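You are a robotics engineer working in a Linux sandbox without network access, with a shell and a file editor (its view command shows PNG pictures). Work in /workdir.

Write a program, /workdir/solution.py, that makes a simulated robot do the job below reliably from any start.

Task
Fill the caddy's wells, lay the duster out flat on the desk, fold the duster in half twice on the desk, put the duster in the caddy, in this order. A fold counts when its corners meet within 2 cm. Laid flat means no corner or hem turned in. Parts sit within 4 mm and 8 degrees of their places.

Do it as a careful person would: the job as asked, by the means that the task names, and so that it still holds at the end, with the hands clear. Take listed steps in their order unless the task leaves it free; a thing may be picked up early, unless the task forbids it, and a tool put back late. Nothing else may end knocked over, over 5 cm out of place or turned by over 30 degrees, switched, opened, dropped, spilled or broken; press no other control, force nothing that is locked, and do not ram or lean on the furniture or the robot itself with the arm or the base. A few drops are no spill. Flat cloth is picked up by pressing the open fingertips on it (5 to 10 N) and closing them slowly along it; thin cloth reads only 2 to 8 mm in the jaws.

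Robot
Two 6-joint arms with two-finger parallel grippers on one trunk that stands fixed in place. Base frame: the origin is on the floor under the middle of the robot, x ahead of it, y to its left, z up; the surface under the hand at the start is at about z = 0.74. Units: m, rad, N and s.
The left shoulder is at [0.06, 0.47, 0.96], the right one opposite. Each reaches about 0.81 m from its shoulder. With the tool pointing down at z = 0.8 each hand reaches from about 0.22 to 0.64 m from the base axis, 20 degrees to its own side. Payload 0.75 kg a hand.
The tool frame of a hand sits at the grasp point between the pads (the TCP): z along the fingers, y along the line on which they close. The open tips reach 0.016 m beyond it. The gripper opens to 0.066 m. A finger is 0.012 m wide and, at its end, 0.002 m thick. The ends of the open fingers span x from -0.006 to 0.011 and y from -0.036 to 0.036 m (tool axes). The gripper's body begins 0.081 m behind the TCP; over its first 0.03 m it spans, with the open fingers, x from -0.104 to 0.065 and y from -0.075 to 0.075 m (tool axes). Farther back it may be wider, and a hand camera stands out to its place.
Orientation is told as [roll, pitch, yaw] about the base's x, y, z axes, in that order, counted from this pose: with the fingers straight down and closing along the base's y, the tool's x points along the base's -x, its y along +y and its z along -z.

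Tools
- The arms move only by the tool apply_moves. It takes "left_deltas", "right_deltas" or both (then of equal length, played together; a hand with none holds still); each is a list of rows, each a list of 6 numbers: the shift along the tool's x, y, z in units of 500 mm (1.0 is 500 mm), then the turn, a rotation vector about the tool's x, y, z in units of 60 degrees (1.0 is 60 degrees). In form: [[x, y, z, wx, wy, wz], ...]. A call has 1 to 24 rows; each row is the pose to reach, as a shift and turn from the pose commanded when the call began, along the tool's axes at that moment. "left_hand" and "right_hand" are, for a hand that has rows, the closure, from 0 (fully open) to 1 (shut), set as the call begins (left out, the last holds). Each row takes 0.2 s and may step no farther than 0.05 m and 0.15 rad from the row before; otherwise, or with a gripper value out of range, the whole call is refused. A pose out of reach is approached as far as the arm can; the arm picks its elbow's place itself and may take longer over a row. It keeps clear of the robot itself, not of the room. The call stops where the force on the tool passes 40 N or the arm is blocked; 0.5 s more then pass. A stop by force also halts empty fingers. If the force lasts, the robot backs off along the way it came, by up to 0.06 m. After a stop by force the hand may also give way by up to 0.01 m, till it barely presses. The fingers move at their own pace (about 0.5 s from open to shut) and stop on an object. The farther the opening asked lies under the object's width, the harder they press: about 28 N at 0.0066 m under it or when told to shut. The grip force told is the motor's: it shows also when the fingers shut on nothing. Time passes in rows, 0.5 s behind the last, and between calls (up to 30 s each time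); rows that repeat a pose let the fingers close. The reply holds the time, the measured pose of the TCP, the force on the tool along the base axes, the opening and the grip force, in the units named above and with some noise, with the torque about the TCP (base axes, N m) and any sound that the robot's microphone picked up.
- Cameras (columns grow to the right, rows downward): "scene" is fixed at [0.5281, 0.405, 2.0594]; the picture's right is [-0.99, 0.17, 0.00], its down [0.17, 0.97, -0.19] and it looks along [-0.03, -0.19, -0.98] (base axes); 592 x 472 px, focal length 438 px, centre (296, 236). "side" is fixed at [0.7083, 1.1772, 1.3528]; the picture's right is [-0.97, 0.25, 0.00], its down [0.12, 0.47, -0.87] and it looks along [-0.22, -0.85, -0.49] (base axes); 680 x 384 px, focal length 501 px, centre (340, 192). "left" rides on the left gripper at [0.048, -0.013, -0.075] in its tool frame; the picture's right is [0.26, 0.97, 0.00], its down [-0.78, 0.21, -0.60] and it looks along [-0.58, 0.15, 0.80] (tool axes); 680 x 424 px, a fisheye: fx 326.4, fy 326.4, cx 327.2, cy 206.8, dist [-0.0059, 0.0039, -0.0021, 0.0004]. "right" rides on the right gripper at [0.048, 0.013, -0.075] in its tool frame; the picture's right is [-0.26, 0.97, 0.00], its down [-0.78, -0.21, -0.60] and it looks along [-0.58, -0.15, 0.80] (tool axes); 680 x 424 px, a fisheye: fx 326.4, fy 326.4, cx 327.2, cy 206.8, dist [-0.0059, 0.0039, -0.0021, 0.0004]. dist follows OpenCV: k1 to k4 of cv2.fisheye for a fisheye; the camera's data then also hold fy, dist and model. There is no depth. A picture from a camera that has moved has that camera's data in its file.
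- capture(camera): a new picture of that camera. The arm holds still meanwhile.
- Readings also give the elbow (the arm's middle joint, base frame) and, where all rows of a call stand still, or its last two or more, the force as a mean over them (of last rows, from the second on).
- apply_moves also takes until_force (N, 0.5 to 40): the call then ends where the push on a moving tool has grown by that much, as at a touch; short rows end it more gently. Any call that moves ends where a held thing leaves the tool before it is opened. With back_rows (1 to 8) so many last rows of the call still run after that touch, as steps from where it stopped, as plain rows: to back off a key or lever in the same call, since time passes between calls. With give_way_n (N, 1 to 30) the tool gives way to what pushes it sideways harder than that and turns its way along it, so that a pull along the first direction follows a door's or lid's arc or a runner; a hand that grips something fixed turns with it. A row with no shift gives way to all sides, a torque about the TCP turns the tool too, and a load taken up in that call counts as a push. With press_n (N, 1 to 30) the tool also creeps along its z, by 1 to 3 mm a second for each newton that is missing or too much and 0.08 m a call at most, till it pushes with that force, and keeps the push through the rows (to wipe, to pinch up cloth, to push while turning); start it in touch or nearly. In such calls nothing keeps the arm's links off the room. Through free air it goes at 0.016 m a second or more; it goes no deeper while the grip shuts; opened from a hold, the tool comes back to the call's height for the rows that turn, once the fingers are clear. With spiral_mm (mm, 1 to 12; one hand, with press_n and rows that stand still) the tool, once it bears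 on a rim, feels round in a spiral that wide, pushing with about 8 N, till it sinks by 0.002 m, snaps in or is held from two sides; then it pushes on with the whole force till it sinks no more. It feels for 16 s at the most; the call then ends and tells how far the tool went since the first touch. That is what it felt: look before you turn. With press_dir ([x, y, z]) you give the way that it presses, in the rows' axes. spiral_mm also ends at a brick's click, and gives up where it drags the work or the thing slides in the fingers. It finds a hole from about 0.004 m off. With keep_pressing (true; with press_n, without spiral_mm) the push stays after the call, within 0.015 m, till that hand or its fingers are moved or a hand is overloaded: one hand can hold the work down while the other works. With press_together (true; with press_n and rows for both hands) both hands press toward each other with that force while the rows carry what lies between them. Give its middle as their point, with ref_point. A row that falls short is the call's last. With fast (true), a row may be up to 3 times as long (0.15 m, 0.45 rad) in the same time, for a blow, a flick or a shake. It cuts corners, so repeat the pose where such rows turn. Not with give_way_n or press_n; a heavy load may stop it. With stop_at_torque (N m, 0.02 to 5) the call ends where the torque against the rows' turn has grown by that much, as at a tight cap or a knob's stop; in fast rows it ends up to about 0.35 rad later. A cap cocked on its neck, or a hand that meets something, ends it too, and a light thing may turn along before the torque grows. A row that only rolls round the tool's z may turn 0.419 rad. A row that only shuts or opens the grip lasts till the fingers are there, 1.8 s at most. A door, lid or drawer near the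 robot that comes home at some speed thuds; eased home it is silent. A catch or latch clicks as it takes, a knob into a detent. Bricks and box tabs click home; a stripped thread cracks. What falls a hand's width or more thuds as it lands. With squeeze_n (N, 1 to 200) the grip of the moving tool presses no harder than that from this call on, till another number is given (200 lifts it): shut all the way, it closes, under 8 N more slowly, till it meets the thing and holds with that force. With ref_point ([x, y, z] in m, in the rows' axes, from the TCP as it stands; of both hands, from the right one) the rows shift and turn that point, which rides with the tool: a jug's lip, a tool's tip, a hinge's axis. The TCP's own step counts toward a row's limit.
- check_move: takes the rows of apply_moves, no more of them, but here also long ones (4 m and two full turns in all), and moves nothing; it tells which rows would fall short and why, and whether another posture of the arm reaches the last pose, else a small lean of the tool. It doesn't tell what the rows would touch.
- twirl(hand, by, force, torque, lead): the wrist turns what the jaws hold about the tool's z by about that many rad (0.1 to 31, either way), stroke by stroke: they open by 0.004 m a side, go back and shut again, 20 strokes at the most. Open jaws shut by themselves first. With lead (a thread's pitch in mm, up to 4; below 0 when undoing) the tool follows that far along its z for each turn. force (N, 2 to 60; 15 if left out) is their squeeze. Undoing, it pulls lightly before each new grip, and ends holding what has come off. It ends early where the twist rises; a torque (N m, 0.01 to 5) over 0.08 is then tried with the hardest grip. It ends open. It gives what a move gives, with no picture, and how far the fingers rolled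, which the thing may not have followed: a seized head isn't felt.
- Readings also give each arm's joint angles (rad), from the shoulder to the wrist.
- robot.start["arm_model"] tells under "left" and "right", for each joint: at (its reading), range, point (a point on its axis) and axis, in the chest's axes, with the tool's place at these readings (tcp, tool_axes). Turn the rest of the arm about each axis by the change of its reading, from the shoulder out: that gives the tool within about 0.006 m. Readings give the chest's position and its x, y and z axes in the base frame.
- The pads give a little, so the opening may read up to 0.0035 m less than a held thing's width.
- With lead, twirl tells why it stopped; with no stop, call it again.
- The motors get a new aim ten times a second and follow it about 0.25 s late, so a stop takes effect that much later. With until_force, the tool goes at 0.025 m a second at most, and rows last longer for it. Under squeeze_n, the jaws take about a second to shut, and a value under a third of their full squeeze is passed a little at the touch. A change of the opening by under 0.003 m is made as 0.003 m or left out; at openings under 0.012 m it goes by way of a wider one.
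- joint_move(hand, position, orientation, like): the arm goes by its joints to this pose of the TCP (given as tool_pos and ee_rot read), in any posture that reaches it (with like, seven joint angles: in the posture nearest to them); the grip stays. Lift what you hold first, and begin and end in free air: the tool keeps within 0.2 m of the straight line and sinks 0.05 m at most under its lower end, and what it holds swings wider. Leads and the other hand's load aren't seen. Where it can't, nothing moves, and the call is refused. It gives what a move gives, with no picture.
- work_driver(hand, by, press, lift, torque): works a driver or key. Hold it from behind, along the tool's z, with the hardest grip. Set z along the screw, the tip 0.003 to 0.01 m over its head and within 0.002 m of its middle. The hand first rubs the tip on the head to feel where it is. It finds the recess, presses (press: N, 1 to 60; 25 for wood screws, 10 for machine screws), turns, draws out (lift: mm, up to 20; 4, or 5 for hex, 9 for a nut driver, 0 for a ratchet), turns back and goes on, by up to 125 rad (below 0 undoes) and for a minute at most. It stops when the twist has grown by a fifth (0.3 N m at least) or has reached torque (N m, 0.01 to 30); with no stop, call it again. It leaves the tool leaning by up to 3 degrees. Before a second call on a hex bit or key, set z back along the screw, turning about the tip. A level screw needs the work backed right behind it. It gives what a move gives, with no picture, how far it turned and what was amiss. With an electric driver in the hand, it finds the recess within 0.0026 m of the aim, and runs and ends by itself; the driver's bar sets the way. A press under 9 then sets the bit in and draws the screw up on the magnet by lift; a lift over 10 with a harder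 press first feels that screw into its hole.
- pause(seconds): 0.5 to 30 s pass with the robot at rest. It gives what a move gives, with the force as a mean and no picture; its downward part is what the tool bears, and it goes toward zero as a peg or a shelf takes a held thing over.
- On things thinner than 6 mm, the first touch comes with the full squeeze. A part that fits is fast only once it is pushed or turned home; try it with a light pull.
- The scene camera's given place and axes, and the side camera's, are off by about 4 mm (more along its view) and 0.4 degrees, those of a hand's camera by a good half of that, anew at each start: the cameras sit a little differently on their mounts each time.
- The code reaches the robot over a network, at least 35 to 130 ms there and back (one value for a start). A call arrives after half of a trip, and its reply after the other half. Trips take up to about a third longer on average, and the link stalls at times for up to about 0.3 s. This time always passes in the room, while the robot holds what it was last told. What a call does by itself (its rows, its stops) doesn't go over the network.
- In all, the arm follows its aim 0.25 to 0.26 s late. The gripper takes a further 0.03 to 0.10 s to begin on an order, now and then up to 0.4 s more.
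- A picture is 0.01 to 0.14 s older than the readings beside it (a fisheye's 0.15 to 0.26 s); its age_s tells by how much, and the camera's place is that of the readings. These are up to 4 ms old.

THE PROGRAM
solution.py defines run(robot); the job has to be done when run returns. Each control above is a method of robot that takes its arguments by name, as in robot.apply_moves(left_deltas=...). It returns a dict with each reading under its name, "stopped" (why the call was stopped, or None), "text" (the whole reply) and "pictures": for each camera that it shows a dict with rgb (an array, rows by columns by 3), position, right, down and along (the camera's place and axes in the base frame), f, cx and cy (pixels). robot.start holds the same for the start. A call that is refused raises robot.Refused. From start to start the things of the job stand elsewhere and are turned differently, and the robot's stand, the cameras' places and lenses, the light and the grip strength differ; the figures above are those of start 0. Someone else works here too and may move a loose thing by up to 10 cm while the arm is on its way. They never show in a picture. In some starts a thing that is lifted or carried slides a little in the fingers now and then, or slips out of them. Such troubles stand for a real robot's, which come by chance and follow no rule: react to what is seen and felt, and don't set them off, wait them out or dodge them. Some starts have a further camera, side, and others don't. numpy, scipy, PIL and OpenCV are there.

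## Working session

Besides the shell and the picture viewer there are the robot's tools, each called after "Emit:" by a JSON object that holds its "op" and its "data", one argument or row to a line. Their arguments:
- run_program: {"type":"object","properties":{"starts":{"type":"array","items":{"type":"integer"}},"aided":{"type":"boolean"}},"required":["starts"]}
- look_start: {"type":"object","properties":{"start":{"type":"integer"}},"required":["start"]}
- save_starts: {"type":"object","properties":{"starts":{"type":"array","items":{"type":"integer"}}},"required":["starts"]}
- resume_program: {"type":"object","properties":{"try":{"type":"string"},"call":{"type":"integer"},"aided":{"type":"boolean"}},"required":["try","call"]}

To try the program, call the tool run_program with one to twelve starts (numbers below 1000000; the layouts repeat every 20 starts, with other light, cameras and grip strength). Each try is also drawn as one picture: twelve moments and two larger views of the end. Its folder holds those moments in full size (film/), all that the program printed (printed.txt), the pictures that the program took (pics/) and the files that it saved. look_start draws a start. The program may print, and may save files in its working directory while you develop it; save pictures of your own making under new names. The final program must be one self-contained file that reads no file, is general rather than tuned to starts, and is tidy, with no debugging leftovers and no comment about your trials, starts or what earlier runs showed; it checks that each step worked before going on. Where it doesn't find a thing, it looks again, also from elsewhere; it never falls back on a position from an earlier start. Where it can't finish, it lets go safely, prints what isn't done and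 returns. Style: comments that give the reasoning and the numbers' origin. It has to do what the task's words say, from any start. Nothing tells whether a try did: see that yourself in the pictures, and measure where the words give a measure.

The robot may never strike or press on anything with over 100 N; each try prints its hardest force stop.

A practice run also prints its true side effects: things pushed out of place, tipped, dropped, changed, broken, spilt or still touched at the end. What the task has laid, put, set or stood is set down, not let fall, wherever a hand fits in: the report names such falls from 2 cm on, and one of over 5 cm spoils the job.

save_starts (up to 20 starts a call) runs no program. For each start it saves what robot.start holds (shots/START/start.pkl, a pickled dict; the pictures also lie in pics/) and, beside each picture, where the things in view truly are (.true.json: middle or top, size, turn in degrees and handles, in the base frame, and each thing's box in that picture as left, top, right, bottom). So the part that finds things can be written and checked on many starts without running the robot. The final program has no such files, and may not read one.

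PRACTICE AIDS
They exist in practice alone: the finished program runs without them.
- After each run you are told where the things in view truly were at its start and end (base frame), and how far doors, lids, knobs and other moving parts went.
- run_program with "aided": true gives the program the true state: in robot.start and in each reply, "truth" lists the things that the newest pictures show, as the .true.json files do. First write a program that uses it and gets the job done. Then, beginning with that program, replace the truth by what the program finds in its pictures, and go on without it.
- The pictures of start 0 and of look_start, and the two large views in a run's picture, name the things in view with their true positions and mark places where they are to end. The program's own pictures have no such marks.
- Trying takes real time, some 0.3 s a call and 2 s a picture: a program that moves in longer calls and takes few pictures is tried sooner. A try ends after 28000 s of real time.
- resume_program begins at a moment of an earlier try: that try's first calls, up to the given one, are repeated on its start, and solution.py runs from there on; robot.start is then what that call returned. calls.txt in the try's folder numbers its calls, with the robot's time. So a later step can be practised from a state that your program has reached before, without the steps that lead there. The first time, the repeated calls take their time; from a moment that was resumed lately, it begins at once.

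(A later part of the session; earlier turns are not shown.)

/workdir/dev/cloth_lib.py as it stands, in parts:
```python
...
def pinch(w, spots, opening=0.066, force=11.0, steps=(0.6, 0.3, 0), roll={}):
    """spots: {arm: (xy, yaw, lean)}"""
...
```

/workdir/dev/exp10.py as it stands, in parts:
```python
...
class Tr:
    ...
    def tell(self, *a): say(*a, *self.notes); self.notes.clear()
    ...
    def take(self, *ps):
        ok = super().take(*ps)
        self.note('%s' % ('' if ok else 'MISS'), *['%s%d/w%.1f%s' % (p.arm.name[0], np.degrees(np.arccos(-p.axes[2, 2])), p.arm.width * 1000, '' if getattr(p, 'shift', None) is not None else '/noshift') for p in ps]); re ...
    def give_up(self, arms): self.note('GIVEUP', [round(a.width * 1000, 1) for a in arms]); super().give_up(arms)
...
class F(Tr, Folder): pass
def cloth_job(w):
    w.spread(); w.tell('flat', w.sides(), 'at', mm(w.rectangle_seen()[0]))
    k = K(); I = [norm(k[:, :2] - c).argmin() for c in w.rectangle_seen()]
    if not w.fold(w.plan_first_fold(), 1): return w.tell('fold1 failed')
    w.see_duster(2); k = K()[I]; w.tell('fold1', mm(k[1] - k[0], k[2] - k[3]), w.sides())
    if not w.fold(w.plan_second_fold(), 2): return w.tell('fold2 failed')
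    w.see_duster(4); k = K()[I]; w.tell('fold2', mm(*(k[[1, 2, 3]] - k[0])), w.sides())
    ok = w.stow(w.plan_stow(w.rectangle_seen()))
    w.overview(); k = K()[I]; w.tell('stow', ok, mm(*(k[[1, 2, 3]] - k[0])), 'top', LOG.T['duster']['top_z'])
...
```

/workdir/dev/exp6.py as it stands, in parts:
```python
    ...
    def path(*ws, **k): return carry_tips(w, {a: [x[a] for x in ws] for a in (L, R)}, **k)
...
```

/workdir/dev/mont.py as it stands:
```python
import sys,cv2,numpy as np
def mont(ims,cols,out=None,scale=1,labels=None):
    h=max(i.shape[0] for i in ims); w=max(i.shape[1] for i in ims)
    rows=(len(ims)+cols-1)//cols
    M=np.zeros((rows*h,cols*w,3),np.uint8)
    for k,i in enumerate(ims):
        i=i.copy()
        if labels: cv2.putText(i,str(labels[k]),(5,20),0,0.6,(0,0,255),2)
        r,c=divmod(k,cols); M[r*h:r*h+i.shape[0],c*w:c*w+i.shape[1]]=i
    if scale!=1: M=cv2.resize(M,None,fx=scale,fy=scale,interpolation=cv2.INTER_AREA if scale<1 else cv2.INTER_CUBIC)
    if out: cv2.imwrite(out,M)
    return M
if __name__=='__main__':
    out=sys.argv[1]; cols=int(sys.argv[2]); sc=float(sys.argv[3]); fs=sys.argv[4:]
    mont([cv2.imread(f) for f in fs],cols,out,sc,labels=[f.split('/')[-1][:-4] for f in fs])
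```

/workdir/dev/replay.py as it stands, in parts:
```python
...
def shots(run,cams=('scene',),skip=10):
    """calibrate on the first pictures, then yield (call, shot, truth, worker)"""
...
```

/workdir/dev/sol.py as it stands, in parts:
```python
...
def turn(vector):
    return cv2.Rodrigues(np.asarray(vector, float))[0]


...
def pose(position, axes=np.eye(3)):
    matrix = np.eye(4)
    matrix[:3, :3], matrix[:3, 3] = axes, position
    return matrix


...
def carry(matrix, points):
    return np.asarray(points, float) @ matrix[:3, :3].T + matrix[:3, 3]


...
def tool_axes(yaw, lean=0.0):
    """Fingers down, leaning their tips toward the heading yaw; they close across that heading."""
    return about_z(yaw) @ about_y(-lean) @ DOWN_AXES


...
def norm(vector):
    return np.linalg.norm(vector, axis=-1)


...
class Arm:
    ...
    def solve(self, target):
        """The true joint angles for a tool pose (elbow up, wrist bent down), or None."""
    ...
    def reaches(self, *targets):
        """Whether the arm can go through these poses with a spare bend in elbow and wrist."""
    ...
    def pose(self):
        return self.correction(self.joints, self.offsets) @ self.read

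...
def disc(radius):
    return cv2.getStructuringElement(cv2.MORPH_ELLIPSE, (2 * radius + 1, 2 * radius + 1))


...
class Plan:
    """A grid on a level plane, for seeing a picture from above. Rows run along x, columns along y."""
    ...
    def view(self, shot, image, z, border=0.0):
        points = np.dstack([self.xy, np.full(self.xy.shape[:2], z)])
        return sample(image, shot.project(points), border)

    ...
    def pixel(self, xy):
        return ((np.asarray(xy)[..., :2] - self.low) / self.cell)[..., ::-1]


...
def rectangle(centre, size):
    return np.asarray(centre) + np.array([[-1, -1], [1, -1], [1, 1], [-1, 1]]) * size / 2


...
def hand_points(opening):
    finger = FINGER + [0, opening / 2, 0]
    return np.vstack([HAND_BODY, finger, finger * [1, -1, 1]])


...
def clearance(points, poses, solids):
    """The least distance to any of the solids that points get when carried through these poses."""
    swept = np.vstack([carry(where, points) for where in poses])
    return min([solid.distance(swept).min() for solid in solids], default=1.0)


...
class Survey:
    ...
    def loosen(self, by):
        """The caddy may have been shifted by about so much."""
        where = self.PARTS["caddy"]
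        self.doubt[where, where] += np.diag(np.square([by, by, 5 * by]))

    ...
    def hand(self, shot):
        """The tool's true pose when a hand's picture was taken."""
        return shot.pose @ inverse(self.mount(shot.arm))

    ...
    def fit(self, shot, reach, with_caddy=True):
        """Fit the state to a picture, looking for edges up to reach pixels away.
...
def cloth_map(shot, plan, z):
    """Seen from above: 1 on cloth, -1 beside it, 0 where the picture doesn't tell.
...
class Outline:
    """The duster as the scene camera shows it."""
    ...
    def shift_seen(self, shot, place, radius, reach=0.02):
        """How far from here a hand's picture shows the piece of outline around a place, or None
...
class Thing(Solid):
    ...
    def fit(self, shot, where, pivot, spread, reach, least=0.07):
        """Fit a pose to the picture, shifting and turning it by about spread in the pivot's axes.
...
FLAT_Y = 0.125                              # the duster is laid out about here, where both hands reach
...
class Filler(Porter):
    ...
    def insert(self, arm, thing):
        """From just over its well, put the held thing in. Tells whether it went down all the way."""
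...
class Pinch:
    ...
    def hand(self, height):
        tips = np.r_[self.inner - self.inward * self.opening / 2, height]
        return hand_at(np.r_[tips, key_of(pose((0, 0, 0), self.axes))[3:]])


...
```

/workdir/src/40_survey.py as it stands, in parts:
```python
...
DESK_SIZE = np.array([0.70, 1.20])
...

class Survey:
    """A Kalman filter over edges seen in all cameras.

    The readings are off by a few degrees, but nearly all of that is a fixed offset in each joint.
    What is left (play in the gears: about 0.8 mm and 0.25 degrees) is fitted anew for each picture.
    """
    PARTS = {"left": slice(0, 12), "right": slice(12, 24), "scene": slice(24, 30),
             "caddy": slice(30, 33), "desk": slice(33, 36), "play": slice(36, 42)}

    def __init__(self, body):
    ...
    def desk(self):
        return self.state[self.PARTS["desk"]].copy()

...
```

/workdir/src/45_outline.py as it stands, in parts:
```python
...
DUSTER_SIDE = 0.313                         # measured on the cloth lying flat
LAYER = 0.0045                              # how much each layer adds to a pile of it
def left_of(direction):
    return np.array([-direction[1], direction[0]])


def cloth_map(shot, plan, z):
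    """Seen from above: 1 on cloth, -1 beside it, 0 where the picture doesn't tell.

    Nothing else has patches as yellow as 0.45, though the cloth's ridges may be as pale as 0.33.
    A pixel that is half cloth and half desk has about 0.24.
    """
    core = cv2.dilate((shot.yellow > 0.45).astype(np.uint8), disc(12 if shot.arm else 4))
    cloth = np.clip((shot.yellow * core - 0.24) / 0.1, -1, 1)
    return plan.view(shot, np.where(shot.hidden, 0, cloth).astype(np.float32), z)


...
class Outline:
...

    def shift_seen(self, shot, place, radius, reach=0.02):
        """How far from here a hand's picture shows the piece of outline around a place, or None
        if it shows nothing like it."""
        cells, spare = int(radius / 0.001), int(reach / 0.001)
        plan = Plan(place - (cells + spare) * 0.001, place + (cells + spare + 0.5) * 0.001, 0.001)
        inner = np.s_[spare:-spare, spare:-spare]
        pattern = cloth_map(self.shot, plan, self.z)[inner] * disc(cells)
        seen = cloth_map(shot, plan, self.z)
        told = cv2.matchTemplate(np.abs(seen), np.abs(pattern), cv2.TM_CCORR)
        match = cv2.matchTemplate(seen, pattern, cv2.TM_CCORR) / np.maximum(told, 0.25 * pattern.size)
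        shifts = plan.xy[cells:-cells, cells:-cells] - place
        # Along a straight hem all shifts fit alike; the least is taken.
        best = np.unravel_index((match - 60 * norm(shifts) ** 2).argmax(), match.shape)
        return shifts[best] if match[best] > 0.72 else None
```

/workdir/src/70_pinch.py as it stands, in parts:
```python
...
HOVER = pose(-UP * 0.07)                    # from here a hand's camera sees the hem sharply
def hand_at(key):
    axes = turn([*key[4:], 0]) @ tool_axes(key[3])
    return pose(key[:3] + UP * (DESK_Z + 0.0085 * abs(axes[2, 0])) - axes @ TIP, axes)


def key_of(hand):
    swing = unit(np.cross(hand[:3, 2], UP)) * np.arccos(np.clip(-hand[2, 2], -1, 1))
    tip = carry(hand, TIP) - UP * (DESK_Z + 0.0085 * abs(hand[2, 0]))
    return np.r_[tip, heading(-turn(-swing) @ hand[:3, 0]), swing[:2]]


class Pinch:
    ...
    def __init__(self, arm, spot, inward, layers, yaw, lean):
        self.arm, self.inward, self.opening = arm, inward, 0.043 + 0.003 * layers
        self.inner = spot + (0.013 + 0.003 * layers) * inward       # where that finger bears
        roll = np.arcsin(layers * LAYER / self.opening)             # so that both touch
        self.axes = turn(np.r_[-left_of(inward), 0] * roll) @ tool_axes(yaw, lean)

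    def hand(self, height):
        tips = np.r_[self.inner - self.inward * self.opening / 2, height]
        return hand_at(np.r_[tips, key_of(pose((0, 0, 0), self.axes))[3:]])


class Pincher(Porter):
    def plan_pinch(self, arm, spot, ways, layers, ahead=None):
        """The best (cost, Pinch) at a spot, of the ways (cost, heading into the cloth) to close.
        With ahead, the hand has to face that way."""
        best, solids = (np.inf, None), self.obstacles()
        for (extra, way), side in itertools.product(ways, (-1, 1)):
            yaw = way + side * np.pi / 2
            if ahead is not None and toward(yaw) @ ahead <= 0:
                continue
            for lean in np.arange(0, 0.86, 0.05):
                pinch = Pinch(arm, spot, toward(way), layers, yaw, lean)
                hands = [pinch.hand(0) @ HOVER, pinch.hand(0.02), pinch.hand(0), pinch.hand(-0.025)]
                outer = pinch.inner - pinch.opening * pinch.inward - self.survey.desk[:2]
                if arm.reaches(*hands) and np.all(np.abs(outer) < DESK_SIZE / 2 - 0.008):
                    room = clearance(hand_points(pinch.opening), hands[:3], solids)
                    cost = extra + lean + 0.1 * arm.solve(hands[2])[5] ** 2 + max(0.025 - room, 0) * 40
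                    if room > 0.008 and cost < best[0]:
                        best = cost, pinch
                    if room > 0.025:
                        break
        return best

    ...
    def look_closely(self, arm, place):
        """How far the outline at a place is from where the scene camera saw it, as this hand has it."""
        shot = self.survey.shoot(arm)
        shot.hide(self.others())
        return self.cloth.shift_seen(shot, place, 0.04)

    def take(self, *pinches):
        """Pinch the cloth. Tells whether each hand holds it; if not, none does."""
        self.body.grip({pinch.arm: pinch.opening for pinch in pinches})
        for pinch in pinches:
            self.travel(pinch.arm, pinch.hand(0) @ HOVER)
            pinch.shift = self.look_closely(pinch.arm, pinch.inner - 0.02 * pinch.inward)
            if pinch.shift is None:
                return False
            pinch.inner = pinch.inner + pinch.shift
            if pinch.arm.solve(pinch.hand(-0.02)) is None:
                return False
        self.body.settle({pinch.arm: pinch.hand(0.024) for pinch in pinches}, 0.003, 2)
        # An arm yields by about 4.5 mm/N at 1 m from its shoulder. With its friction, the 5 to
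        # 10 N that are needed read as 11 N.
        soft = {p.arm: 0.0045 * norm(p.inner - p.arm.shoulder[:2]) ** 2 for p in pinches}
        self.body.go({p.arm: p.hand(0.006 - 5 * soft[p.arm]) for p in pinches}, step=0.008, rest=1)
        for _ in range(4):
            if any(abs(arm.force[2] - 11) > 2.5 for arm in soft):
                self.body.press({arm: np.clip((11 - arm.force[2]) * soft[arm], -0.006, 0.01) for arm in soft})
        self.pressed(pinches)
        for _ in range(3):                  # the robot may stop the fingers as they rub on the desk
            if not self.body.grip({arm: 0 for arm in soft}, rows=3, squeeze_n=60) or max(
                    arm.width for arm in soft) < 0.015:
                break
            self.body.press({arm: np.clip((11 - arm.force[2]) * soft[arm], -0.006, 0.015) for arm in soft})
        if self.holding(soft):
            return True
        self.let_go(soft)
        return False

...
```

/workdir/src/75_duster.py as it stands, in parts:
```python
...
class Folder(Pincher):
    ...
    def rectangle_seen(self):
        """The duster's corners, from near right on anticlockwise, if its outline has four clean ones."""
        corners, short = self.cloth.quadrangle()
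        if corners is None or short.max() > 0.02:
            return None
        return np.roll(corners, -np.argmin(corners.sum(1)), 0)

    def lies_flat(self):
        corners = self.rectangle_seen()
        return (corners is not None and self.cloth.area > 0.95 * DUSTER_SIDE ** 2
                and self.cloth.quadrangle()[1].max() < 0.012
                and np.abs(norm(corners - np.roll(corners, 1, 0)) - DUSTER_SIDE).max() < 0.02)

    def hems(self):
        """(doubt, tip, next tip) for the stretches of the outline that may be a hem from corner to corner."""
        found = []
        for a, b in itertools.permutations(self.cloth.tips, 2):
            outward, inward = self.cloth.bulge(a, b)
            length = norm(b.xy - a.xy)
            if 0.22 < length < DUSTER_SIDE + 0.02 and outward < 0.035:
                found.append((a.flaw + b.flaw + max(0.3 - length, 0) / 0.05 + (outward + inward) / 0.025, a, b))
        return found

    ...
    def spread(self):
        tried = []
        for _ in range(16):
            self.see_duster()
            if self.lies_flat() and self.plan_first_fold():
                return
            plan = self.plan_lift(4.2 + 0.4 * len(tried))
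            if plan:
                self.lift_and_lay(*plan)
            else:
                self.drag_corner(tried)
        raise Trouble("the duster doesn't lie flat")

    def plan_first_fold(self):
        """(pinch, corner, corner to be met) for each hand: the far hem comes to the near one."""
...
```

```bash
cd /workdir && cat > dev/t_shift.py <<'E'
import sys; sys.path.insert(0,'/workdir/dev')
from replay import *
import cv2
from mont import mont
ims=[];lab=[]
for run in sys.argv[1:]:
  run,*calls=run.split(':'); lo,hi=list(map(int,calls))
  for i,shot,T,w in shots(run,('scene','left','right')):
    if shot.arm is None:
        w.survey.loosen(.003); w.survey.fit(shot,6); o=sol.Outline(shot); continue
    if not lo<=i<=hi: continue
    h=w.survey.hand(shot); tip=sol.carry(h,[0,0,0.07+0.016])
    K=np.array(T['duster']['own_corners']); k=K[sol.norm(K[:,:2]-tip[:2]).argmin()]
    place=min(o.tips,key=lambda t:sol.norm(t.xy-tip[:2])).xy
    plan=sol.Plan(place-.08,place+.08,.0005)
    a=sol.cloth_map(o.shot,plan,o.z); b=sol.cloth_map(shot,plan,o.z)
    im=np.dstack([a*0+128,(a+1)*127,(b+1)*127]).astype(np.uint8); cv2.circle(im,tuple(np.int32(plan.pixel(k))),3,(255,255,255),-1)
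    ims.append(im); lab.append(f'{run[4:]} {i}'); print(run,i,shot.arm.name,place,k,o.shift_seen(shot,place,.04), np.degrees(np.arccos(-h[2,2])).round())
mont(ims,5,'/workdir/a.png',1,lab)
E
python3 dev/t_shift.py 013_start77:65:200 013_start71:100:140 013_start71:30:40 013_start71:188:200 013_start60:78:100 013_start91:122:150; head -c 1500 runs/013_start77/calls.txt
```

```text
013_start77 69 right [ 0.507 -0.078] [ 0.506 -0.083  0.743] [ 0.003 -0.004] 13.0
013_start77 72 left [0.593 0.22 ] [0.596 0.221 0.75 ] [ 0.002 -0.002] 10.0
013_start77 81 right [ 0.506 -0.077] [ 0.506 -0.083  0.743] [ 0.003 -0.005] 13.0
013_start77 84 left [0.593 0.222] [0.596 0.221 0.75 ] [ 0.002 -0.003] 10.0
013_start77 103 right [ 0.598 -0.026] [ 0.599 -0.031  0.743] None 40.0
013_start71 107 right [ 0.525 -0.051] [ 0.519 -0.057  0.743] [ 0.002 -0.007] 23.0
013_start71 114 right [ 0.522 -0.051] [ 0.519 -0.057  0.743] [ 0.002 -0.004] 15.0
013_start71 117 left [0.586 0.255] [0.583 0.254 0.743] [ 0.002 -0.004] 6.0
013_start71 126 right [ 0.524 -0.051] [ 0.519 -0.057  0.743] [ 0.002 -0.007] 23.0
013_start71 133 right [ 0.523 -0.051] [ 0.519 -0.057  0.743] [ 0.    -0.003] 15.0
013_start71 136 left [0.587 0.255] [0.583 0.254 0.743] [ 0.003 -0.005] 6.0
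013_start71 36 left [0.403 0.192] [0.372 0.11  0.743] None 6.0
013_start71 191 right [ 0.603 -0.032] [ 0.598 -0.039  0.743] None 37.0
013_start60 81 right [ 0.527 -0.04 ] [ 0.528 -0.041  0.743] [ 0.003 -0.006] 24.0
013_start91 125 right [ 0.584 -0.03 ] [ 0.583 -0.034  0.744] None 35.0
1 2.2 s joint_move
2 4.0 s joint_move
3 4.1 s capture
4 4.1 s capture
5 6.3 s joint_move
6 7.2 s apply_moves
7 7.3 s capture
8 8.6 s joint_move
9 9.6 s apply_moves
10 9.6 s capture
11 11.7 s joint_move
12 12.6 s apply_moves
13 12.6 s capture
14 15.0 s joint_move
15 15.9 s apply_moves
16 16.0 s capture
17 18.3 s joint_move
18 20.5 s joint_move
19 21.4 s apply_moves
20 21.5 s capture
21 22.6 s joint_move
22 23.6 s apply_moves
23 23.6 s capture
24 25.0 s joint_move
25 25.9 s apply_moves
26 26.0 s capture
27 28.0 s joint_move
28 28.9 s apply_moves
29 29.0 s capture
30 31.6 s joint_move
31 31.6 s capture
32 32.8 s apply_moves
33 34.4 s joint_move
34 36.0 s apply_moves
35 36.0 s capture
36 37.2 s apply_moves
37 38.5 s apply_moves
38 39.9 s apply_moves
39 42.9 s apply_moves
40 43.8 s apply_moves
41 45.2 s apply_moves
42 46.5 s apply_moves
43 48.8 s joint_move
44 48.9 s capture
45 50.0 s apply_moves
46 52.0 s joint_move
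47 53.5 s apply_moves
48 53.6 s capture
49 55.5 s joint_move
50 57.2 s apply_moves
51 57.2 s capture
52 58.4 s apply_moves
53 60.0 s apply_moves
54 60.9 s apply_moves
55 62.2 s apply_moves
56 67.6 s apply_moves
57 73.0 s apply_moves
58 73.8 s apply_moves
59 75.5 s apply_moves
60 76.9 s apply_moves
61 78.2 s apply_moves
62 79.6 s joint_move
63 81.1 s apply_moves
64 83.1 s joint_move
65 83.1 s capture
66 84.3 s apply_moves
67 86.5 s joint_move
68 88.3 s apply_moves
69 88.3 s capture
70 90.6 s joint_move
71 92.2 s apply_moves
72 92.2 s capture
73 94.0 s apply_moves
74 96
```

View /workdir/a.png

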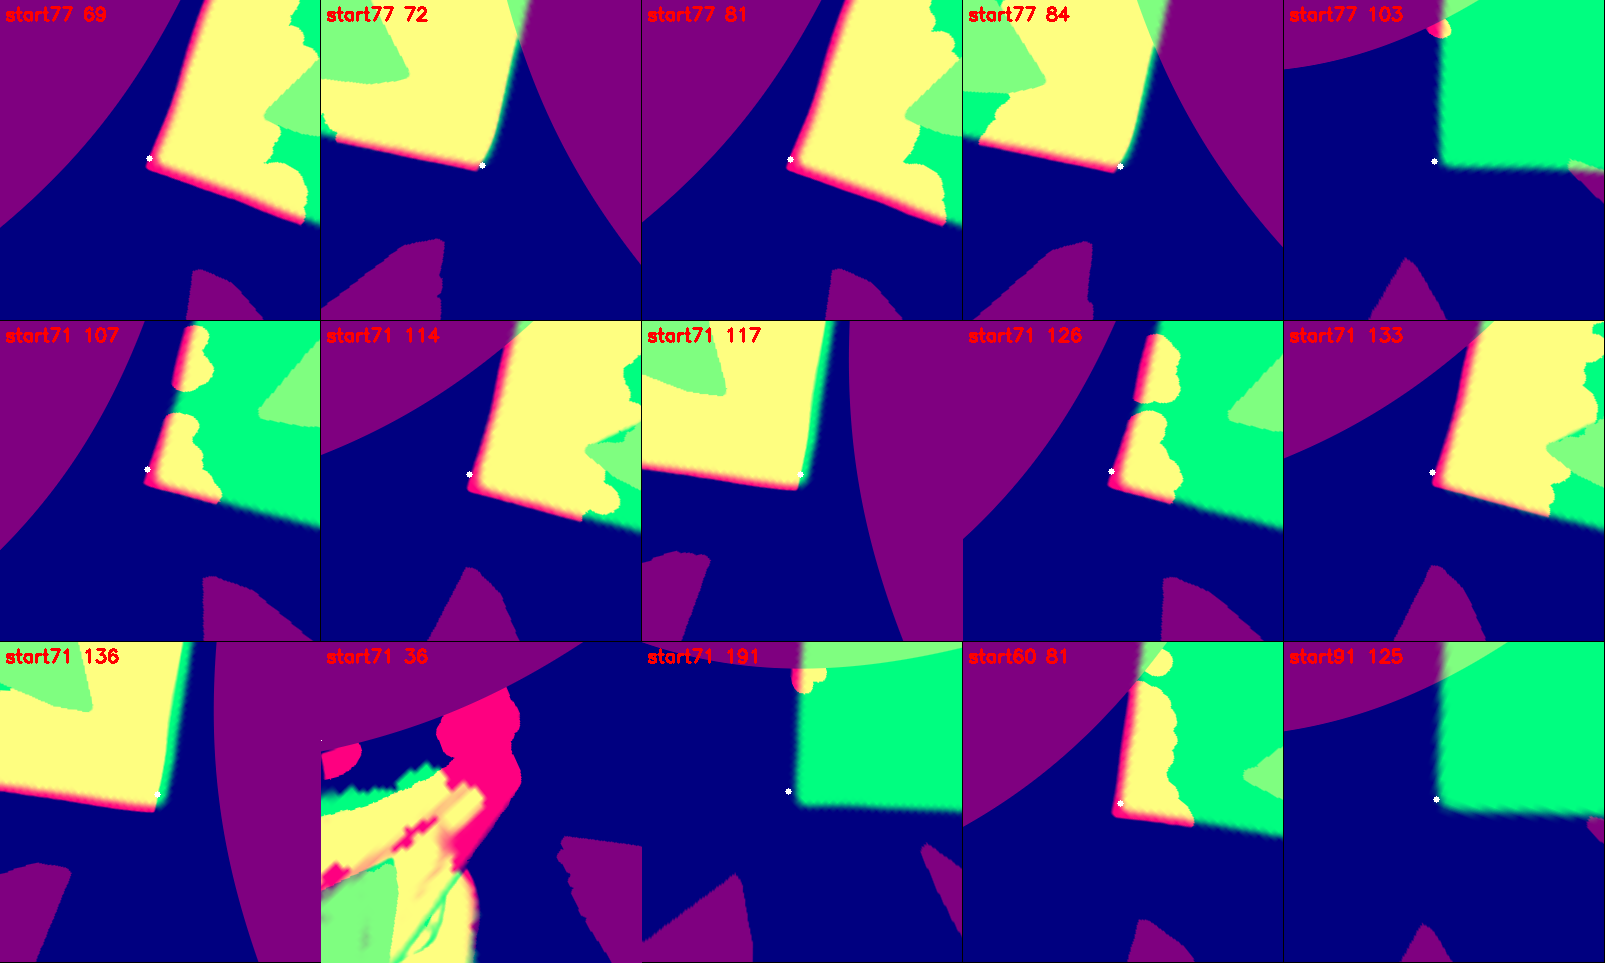

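```bash
cd /workdir && cat > dev/t_yel.py <<'E'
import sys; sys.path.insert(0,'/workdir/dev')
from replay import *
import cv2
for run in sys.argv[1:]:
  out=[]
  for i,shot,T,w in shots(run,('scene','left','right')):
    if shot.arm is None:
        w.survey.loosen(.003); w.survey.fit(shot,6); o=sol.Outline(shot); continue
    h=w.survey.hand(shot); tip=sol.carry(h,[0,0,0.07+0.016])
    plan=sol.Plan(tip[:2]-.07,tip[:2]+.07,.001)
    a=sol.cloth_map(o.shot,plan,o.z); y=plan.view(shot,shot.yellow,o.z); hid=plan.view(shot,shot.hidden.astype(np.float32),o.z,1)
    ins=(cv2.erode((a>0).astype(np.uint8),sol.disc(12))>0)&(hid==0); outs=(cv2.erode((a<0).astype(np.uint8),sol.disc(12))>0)&(hid==0)
    if ins.sum()>50 and outs.sum()>50: out.append('%d:%.2f/%.2f|%.2f/%.2f'%(np.degrees(np.arccos(-h[2,2])),*np.percentile(y[ins],[2,50]),*np.percentile(y[outs],[50,98])))
  print(run,*out[:14])
E
python3 dev/t_yel.py 013_start{60,66,69,71,77,80,86,91}
```

```text
013_start60 5:0.24/0.47|0.00/0.12 5:0.29/0.48|0.00/0.19 5:0.30/0.50|0.00/0.24 12:0.40/0.48|-0.00/0.06 23:0.36/0.41|-0.00/0.00
013_start66 5:0.34/0.50|0.00/0.03 5:0.24/0.48|0.01/0.03 26:0.32/0.44|-0.00/0.01 28:0.29/0.39|-0.00/0.01 28:0.29/0.40|-0.00/0.01 28:0.27/0.39|-0.00/0.01 28:0.28/0.39|-0.00/0.01 28:0.28/0.39|-0.00/0.01 28:0.29/0.39|-0.00/0.01 28:0.31/0.40|-0.00/0.01 28:0.29/0.40|-0.00/0.01 28:0.27/0.39|-0.00/0.01 28:0.28/0.39|-0.00/0.01 28:0.27/0.39|-0.00/0.01
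013_start69 5:0.22/0.50|0.00/0.02 5:0.21/0.49|0.00/0.01 26:0.29/0.49|-0.00/0.01 5:0.11/0.47|0.00/0.00 5:0.12/0.46|0.10/0.40 42:0.26/0.32|-0.00/0.00 42:0.27/0.33|-0.00/0.01 43:0.28/0.33|-0.00/0.01 42:0.27/0.33|-0.00/0.00 42:0.27/0.33|-0.00/0.01 43:0.27/0.34|-0.00/0.00 42:0.27/0.33|-0.00/0.01 42:0.27/0.33|-0.00/0.01 42:0.27/0.33|-0.00/0.01
013_start71 5:0.20/0.46|0.00/0.48 5:0.24/0.48|-0.00/0.08 5:0.33/0.47|0.00/0.02 5:0.25/0.46|0.00/0.01 18:0.36/0.48|-0.00/0.00 5:0.25/0.46|0.00/0.01 18:0.36/0.47|-0.00/0.00 22:0.33/0.39|-0.00/0.01 14:0.35/0.45|-0.00/0.01 6:0.43/0.48|-0.00/0.00 22:0.34/0.39|-0.00/0.01 14:0.38/0.45|-0.00/0.01 6:0.42/0.48|-0.00/0.00 23:0.33/0.39|-0.00/0.01
013_start77 5:0.38/0.51|0.00/0.34 5:0.42/0.51|0.00/0.10 5:0.30/0.49|-0.00/0.00 12:0.40/0.45|0.00/0.01 10:0.42/0.48|-0.00/0.00 12:0.40/0.44|0.00/0.01 10:0.41/0.48|-0.00/0.00 39:0.27/0.31|0.00/0.01
013_start80 5:0.23/0.47|0.00/0.10 5:0.32/0.49|0.00/0.17 5:0.30/0.50|0.00/0.24 12:0.41/0.49|0.00/0.13 23:0.35/0.41|-0.00/0.00 23:0.34/0.41|-0.00/0.00 25:0.34/0.39|-0.00/0.00 23:0.34/0.41|-0.00/0.01 23:0.34/0.41|-0.00/0.00 26:0.34/0.39|-0.00/0.00 25:0.34/0.39|-0.00/0.00 25:0.33/0.39|-0.00/0.00 25:0.33/0.39|-0.00/0.00 23:0.33/0.41|-0.00/0.01
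013_start86 5:0.35/0.52|0.00/0.03 5:0.24/0.50|0.00/0.03 34:0.29/0.44|-0.00/0.01 34:0.33/0.38|-0.00/0.01 40:0.27/0.32|-0.00/0.01 40:0.27/0.32|-0.00/0.01 34:0.32/0.38|-0.00/0.01 40:0.27/0.32|-0.00/0.01 34:0.33/0.38|-0.00/0.01 40:0.27/0.32|-0.00/0.01 40:0.27/0.32|-0.00/0.01 34:0.33/0.39|-0.00/0.01 43:0.25/0.29|-0.00/0.01 34:0.32/0.38|-0.00/0.01
013_start91 5:0.27/0.46|0.00/0.02 5:0.35/0.47|-0.00/0.04 5:0.30/0.47|0.01/0.02 17:0.36/0.46|-0.01/0.00 15:0.38/0.44|-0.00/0.01 5:0.43/0.48|-0.00/0.10 5:0.41/0.46|-0.00/0.11 5:0.41/0.46|-0.00/0.13 34:0.32/0.36|-0.00/0.01
```

```bash
cd /workdir && cat dev/showlog.py; python3 dev/showlog.py 013_start60 58 78 | cut -c1-220; ls runs/013_start60/film
```

```text
import sys,pickle; sys.path.insert(0,'/workdir/dev')
import numpy as np
np.set_printoptions(precision=1,suppress=True,linewidth=200)
log=pickle.load(open(f'/workdir/runs/{sys.argv[1]}/log.pkl','rb'))
for i in range(int(sys.argv[2]),min(int(sys.argv[3]),len(log))):
    n,k,o=log[i]
    if n=='capture': print(i,'capture',k['camera']); continue
    if 'refused' in o: print(i,n,o); continue
    for a in ('left','right'):
        if (a+'_deltas' in k or k.get('hand')==a) and (len(sys.argv)<5 or sys.argv[4]==a):
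            d=k.get(a+'_deltas')
            print(i,n[:5],a[0],d and len(d),d and np.array(d[-1][:3])*500,'hand',k.get(a+'_hand') and round(k.get(a+'_hand'),2),np.array(o[a+'_tool_pos'])*1000,np.array(o[a+'_force']).round(),'w',o[a+'_width'],(o['stopped'] or '')[8:70], [l for l in o['text'].split('\n') if 'short' in l or 'clear' in l][:1] or '')
58 apply l 1 [0. 0. 0.] hand 0.3 [ 130.5  231.2 1083.3] [-0. -2.  0.] w 0.0464  
58 apply r 1 [0. 0. 0.] hand 0.3 [ 124.2 -235.  1079.6] [ 1.  1. -1.] w 0.046  
59 joint r None None hand None [362.2 -36.2 931.8] [-10. -13.  -2.] w 0.046  
60 apply r 5 [  2.4 -16.9 108.5] hand None [363.8 -36.6 824.3] [1. 1. 3.] w 0.046  
61 capture right
62 joint l None None hand None [549.1 134.4 924.9] [-21.  12.  -4.] w 0.0464  
63 apply l 6 [ 21.6   7.9 105.5] hand None [549.7 133.9 822. ] [ 6. -4.  5.] w 0.0464  
64 capture left
65 apply l 3 [-13.6  -5.8  44.1] hand None [547.2 114.5 775.6] [-19.  13.   3.] w 0.0464  
65 apply r 3 [-5.8  3.2 41.3] hand None [363.4 -31.1 780.5] [ -8. -10.   4.] w 0.046  
66 apply l 5 [ 5.3  6.  23.8] hand None [550.9 114.  758.7] [-23.  14.  10.] w 0.0456  
66 apply r 5 [ 3.5 -8.4 28.8] hand None [363.4 -31.9 758.8] [ 2.  3. 12.] w 0.0464  
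67 apply l 3 [0. 0. 0.] hand 1.0 [552.3 111.5 758.4] [-10.   6.   8.] w 0.0042  
67 apply r 3 [0. 0. 0.] hand 1.0 [363.7 -30.3 758.3] [ 4.  4. 10.] w 0.0038  
68 apply l 24 [  20.3  122.5 -340.7] hand None [ 647.9  248.2 1070.2] [-19.   4.  -8.] w 0.0042  
68 apply r 24 [-268.9  -37.8 -335.5] hand None [ 647.5   -5.9 1067. ] [-20. -12.  -5.] w 0.0034  
69 apply l 24 [  23.  -448.9   99.8] hand None [322.4 243.9 766.4] [ 5. -6.  8.] w 0.0042  
69 apply r 24 [  42.5  422.9 -112.6] hand None [316.5   0.8 769.4] [10. 19. -5.] w 0.003  
70 apply l 1 [0. 0. 0.] hand None [322.1 243.9 765.9] [ 5. -6.  8.] w 0.0042  
70 apply r 1 [0. 0. 0.] hand None [316.4   0.7 769.9] [10. 18. -4.] w 0.003  
71 apply l 1 [0. 0. 0.] hand 0.54 [320.  246.2 763.2] [ 2. -3.  5.] w 0.03  
71 apply r 1 [0. 0. 0.] hand 0.56 [315.3   2.1 769.9] [0. 1. 0.] w 0.0293  
72 apply l 4 [  -7.4   -6.8 -105.4] hand None [308.2 246.  854.1] [-1.  2. -6.] w 0.03  
72 apply r 4 [ -6.9  18.4 -97.8] hand None [301.3   0.9 857.2] [ 0. -1. -7.] w 0.0293  
73 apply l 4 [   3.4    1.5 -146.6] hand None [ 308.6  247.7 1001. ] [-0.  1. -7.] w 0.03  
74 joint l None None hand None [ 132.4  231.2 1082.4] [ 3. -9.  5.] w 0.03  
75 apply r 4 [  -1.     3.4 -118.1] hand None [300.1   0.9 998.4] [-10. -17.  -5.] w 0.0293  
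76 joint r None None hand None [ 125.8 -230.5 1079.2] [3. 8. 6.] w 0.0293  
77 capture scene
00_0s.png
01_4s.png
02_15s.png
03_32s.png
04_38s.png
05_51s.png
06_57s.png
07_71s.png
08_77s.png
09_96s.png
10_106s.png
11_112s.png
```

View /workdir/runs/013_start60/film.png

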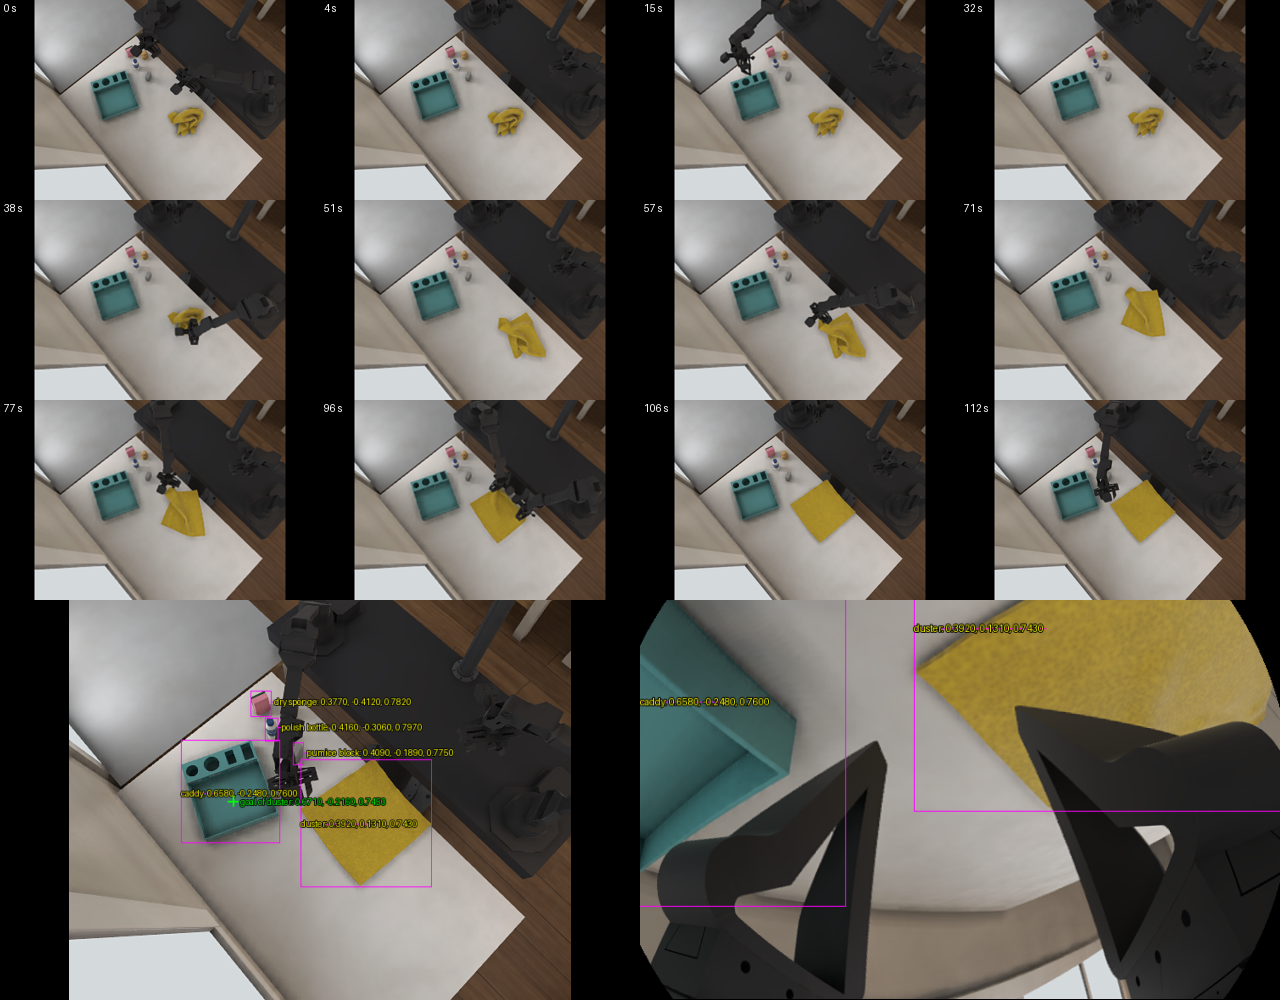

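```bash
cd /workdir && python3 - <<'E'
import re
def sub(f,a,b):
    s=open(f).read(); assert a in s,(f,a); open(f,'w').write(s.replace(a,b))
f='src/45_outline.py'
sub(f,'''    Nothing else has patches as yellow as 0.45, though the cloth's ridges may be as pale as 0.33.
    A pixel that is half cloth and half desk has about 0.24.
    """
    core = cv2.dilate((shot.yellow > 0.45).astype(np.uint8), disc(12 if shot.arm else 4))
    cloth = np.clip((shot.yellow * core - 0.24) / 0.1, -1, 1)
''','''    From above, nothing else has patches as yellow as 0.45, though the cloth's ridges may be as
    pale as 0.33; a pixel that is half desk has about 0.24. A hand's flat view pales it to 0.26.
    """
    if shot.arm:
        cloth = np.clip((shot.yellow - 0.19) / 0.07, -1, 1)
    else:
        core = cv2.dilate((shot.yellow > 0.45).astype(np.uint8), disc(4))
        cloth = np.clip((shot.yellow * core - 0.24) / 0.1, -1, 1)
''')
sub(f,'def shift_seen(self, shot, place, radius, reach=0.02):','def shift_seen(self, shot, desk, place, radius=0.04, reach=0.02):')
sub(f,'''        seen = cloth_map(shot, plan, self.z)
''','''        seen = cloth_map(shot, plan, self.z) * (desk_margin(desk, plan.xy) > 0)    # wood is yellow too
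''')
sub('src/40_survey.py','''class Survey:
''','''def desk_margin(desk, points):
    """How far inside the desk's edges points lie."""
    return (DESK_SIZE / 2 - np.abs(points - desk[:2])).min(-1)


class Survey:
''')
f='src/70_pinch.py'
sub(f,'''        self.inner = spot + (0.013 + 0.003 * layers) * inward       # where that finger bears
        roll = np.arcsin(layers * LAYER / self.opening)             # so that both touch
        self.axes = turn(np.r_[-left_of(inward), 0] * roll) @ tool_axes(yaw, lean)

    def hand(self, height):
        tips = np.r_[self.inner - self.inward * self.opening / 2, height]
        return hand_at(np.r_[tips, key_of(pose((0, 0, 0), self.axes))[3:]])
''','''        self.inner = spot + (0.013 + 0.003 * layers) * inward       # where that finger bears
        self.roll = np.arcsin(layers * LAYER / self.opening)        # so that both touch
        self.yaw, self.lean = yaw, lean

    def hand(self, height):
        tips = np.r_[self.inner - self.inward * self.opening / 2, height]
        axes = turn(np.r_[-left_of(self.inward), 0] * self.roll) @ tool_axes(self.yaw, self.lean)
        return hand_at(np.r_[tips, key_of(pose((0, 0, 0), axes))[3:]])

    def in_reach(self):
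        return self.arm.reaches(self.hand(0) @ HOVER, self.hand(0.02), self.hand(0), self.hand(-0.025))
''')
sub(f,'''                hands = [pinch.hand(0) @ HOVER, pinch.hand(0.02), pinch.hand(0), pinch.hand(-0.025)]
                outer = pinch.inner - pinch.opening * pinch.inward - self.survey.desk[:2]
                if arm.reaches(*hands) and np.all(np.abs(outer) < DESK_SIZE / 2 - 0.008):
                    room = clearance(hand_points(pinch.opening), hands[:3], solids)
''','''                outer = pinch.inner - pinch.opening * pinch.inward
                if desk_margin(self.survey.desk, outer) > 0.008 and pinch.in_reach():
                    hands = [pinch.hand(0) @ HOVER, pinch.hand(0.02), pinch.hand(0)]
                    room = clearance(hand_points(pinch.opening), hands, solids)
''')
sub(f,'self.cloth.shift_seen(shot, place, 0.04)','self.cloth.shift_seen(shot, self.survey.desk, place)')
sub(f,'''            if pinch.arm.solve(pinch.hand(-0.02)) is None:
                return False
''','''            for _ in range(4):
                pinch.lean += 0 if pinch.in_reach() else 0.04
            if not pinch.in_reach():
                return False
''')
f='src/75_duster.py'
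sub(f,'''            if self.lies_flat() and self.plan_first_fold():''','''            if self.lies_flat() and self.lies_handy() and self.plan_first_fold():''')
sub(f,'''    def hems(self):''','''    def lies_handy(self):
        """Whether the flat duster is all on the desk, and about where the folds are in reach."""
        corners = self.rectangle_seen()
        wanted = rectangle((self.near_x + DUSTER_SIDE / 2, FLAT_Y), DUSTER_SIDE)
        return desk_margin(self.survey.desk, corners).min() > -0.003 and norm(corners - wanted).max() < 0.045

    def hems(self):''')
f='dev/exp10.py'
sub(f,"np.degrees(np.arccos(-p.axes[2, 2]))","np.degrees(p.lean)")
sub(f,'''    cloth_job(w)
''','''    try: cloth_job(w)
    finally:
        if w.notes: w.tell('END')
''')
E
grep -n "FLAT_Y" src/*.py | head -3; python3 dev/build.py dev/exp10.py && sed -i 's/o.shift_seen(shot,place,.04)/o.shift_seen(shot,w.survey.desk,place)/' dev/t_shift.py && python3 dev/t_shift.py 013_start77:100:200 013_start71:30:40 013_start71:188:200  013_start91:122:150 013_start69:30:100 013_start66:30:75 013_start86:30:75; cat dev/t_dry2.py | head -40
```

```text
src/60_caddy.py:5:FLAT_Y = 0.125                              # the duster is laid out about here, where both hands reach
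src/60_caddy.py:64:        right = FLAT_Y - DUSTER_SIDE / 2
src/70_pinch.py:167:                spot = [0.38, FLAT_Y + 0.12 * arm.side]
013_start77 103 right [ 0.598 -0.026] [ 0.599 -0.031  0.743] [ 0.002 -0.008] 40.0
013_start71 36 left [0.403 0.192] [0.372 0.11  0.743] None 6.0
013_start71 191 right [ 0.603 -0.032] [ 0.598 -0.039  0.743] [ 0.004 -0.005] 37.0
013_start91 125 right [ 0.584 -0.03 ] [ 0.583 -0.034  0.744] [ 0.005 -0.004] 35.0
013_start69 35 left [0.404 0.148] [0.4   0.142 0.744] [0. 0.] 5.0
013_start69 48 right [ 0.369 -0.046] [ 0.366 -0.051  0.748] [0.001 0.002] 5.0
013_start69 51 left [0.576 0.064] [0.58  0.061 0.743] [-0.003 -0.005] 26.0
013_start69 68 right [ 0.312 -0.025] [ 0.309 -0.032  0.743] [0.003 0.001] 6.0
013_start69 71 left [0.296 0.278] [0.275 0.27  0.711] [0.    0.001] 5.0
013_start69 92 right [ 0.6   -0.016] [ 0.602 -0.021  0.744] [0.004 0.002] 43.0
013_start69 99 right [ 0.6   -0.016] [ 0.602 -0.021  0.744] [0.003 0.002] 43.0
013_start66 35 left [0.49  0.097] [0.491 0.087 0.746] [ 0.003 -0.009] 5.0
013_start66 49 right [ 0.35  -0.033] [ 0.351 -0.041  0.75 ] [ 0.001 -0.004] 6.0
013_start66 52 left [0.606 0.137] [0.611 0.132 0.743] [ 0.002 -0.001] 26.0
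013_start66 70 right [0.488 0.048] [0.493 0.042 0.743] [ 0.002 -0.005] 29.0
013_start86 35 left [0.492 0.095] [0.491 0.087 0.746] [ 0.002 -0.006] 5.0
013_start86 48 right [ 0.35  -0.036] [ 0.35  -0.043  0.749] [ 0.    -0.003] 6.0
013_start86 51 left [0.608 0.123] [0.611 0.123 0.743] [ 0.001 -0.002] 34.0
013_start86 72 right [0.485 0.084] [0.488 0.08  0.743] [ 0.005 -0.004] 34.0
from fake import *
for run in sys.argv[1:]:
    for i,shot,T,w0 in shots(run):
        if sol.gap(w0.left.pose,sol.pose([.13,.23,1.08]))[0]>.06: continue
        w=sol.Folder.__new__(sol.Folder); w.__dict__=dict(w0.__dict__); w.cloth=sol.Outline(shot); op=T['duster']['lies_open']; patch(w)
        c=w.rectangle_seen()
        if w.lies_flat(): print(i,'fold1',w.fold(w.plan_first_fold(),1))
        elif c is not None and .45<op<.55:
            print(i,'fold2',w.fold(w.plan_second_fold(),2)); c[2:]=(c[2:]+c[1::-1])/2; c-=c[0]-[.3,-.03]; w.cloth.middle=c.mean(0); p=w.plan_stow(c); print('stow',p and w.stow(p))
        elif w.plan_lift(4.2): print(i,'lift',w.lift_and_lay(*w.plan_lift(4.2)))
        else: t=[]; w.drag_corner(t); print(i,'drag',t,sol.key_of(w.left.pose))
```

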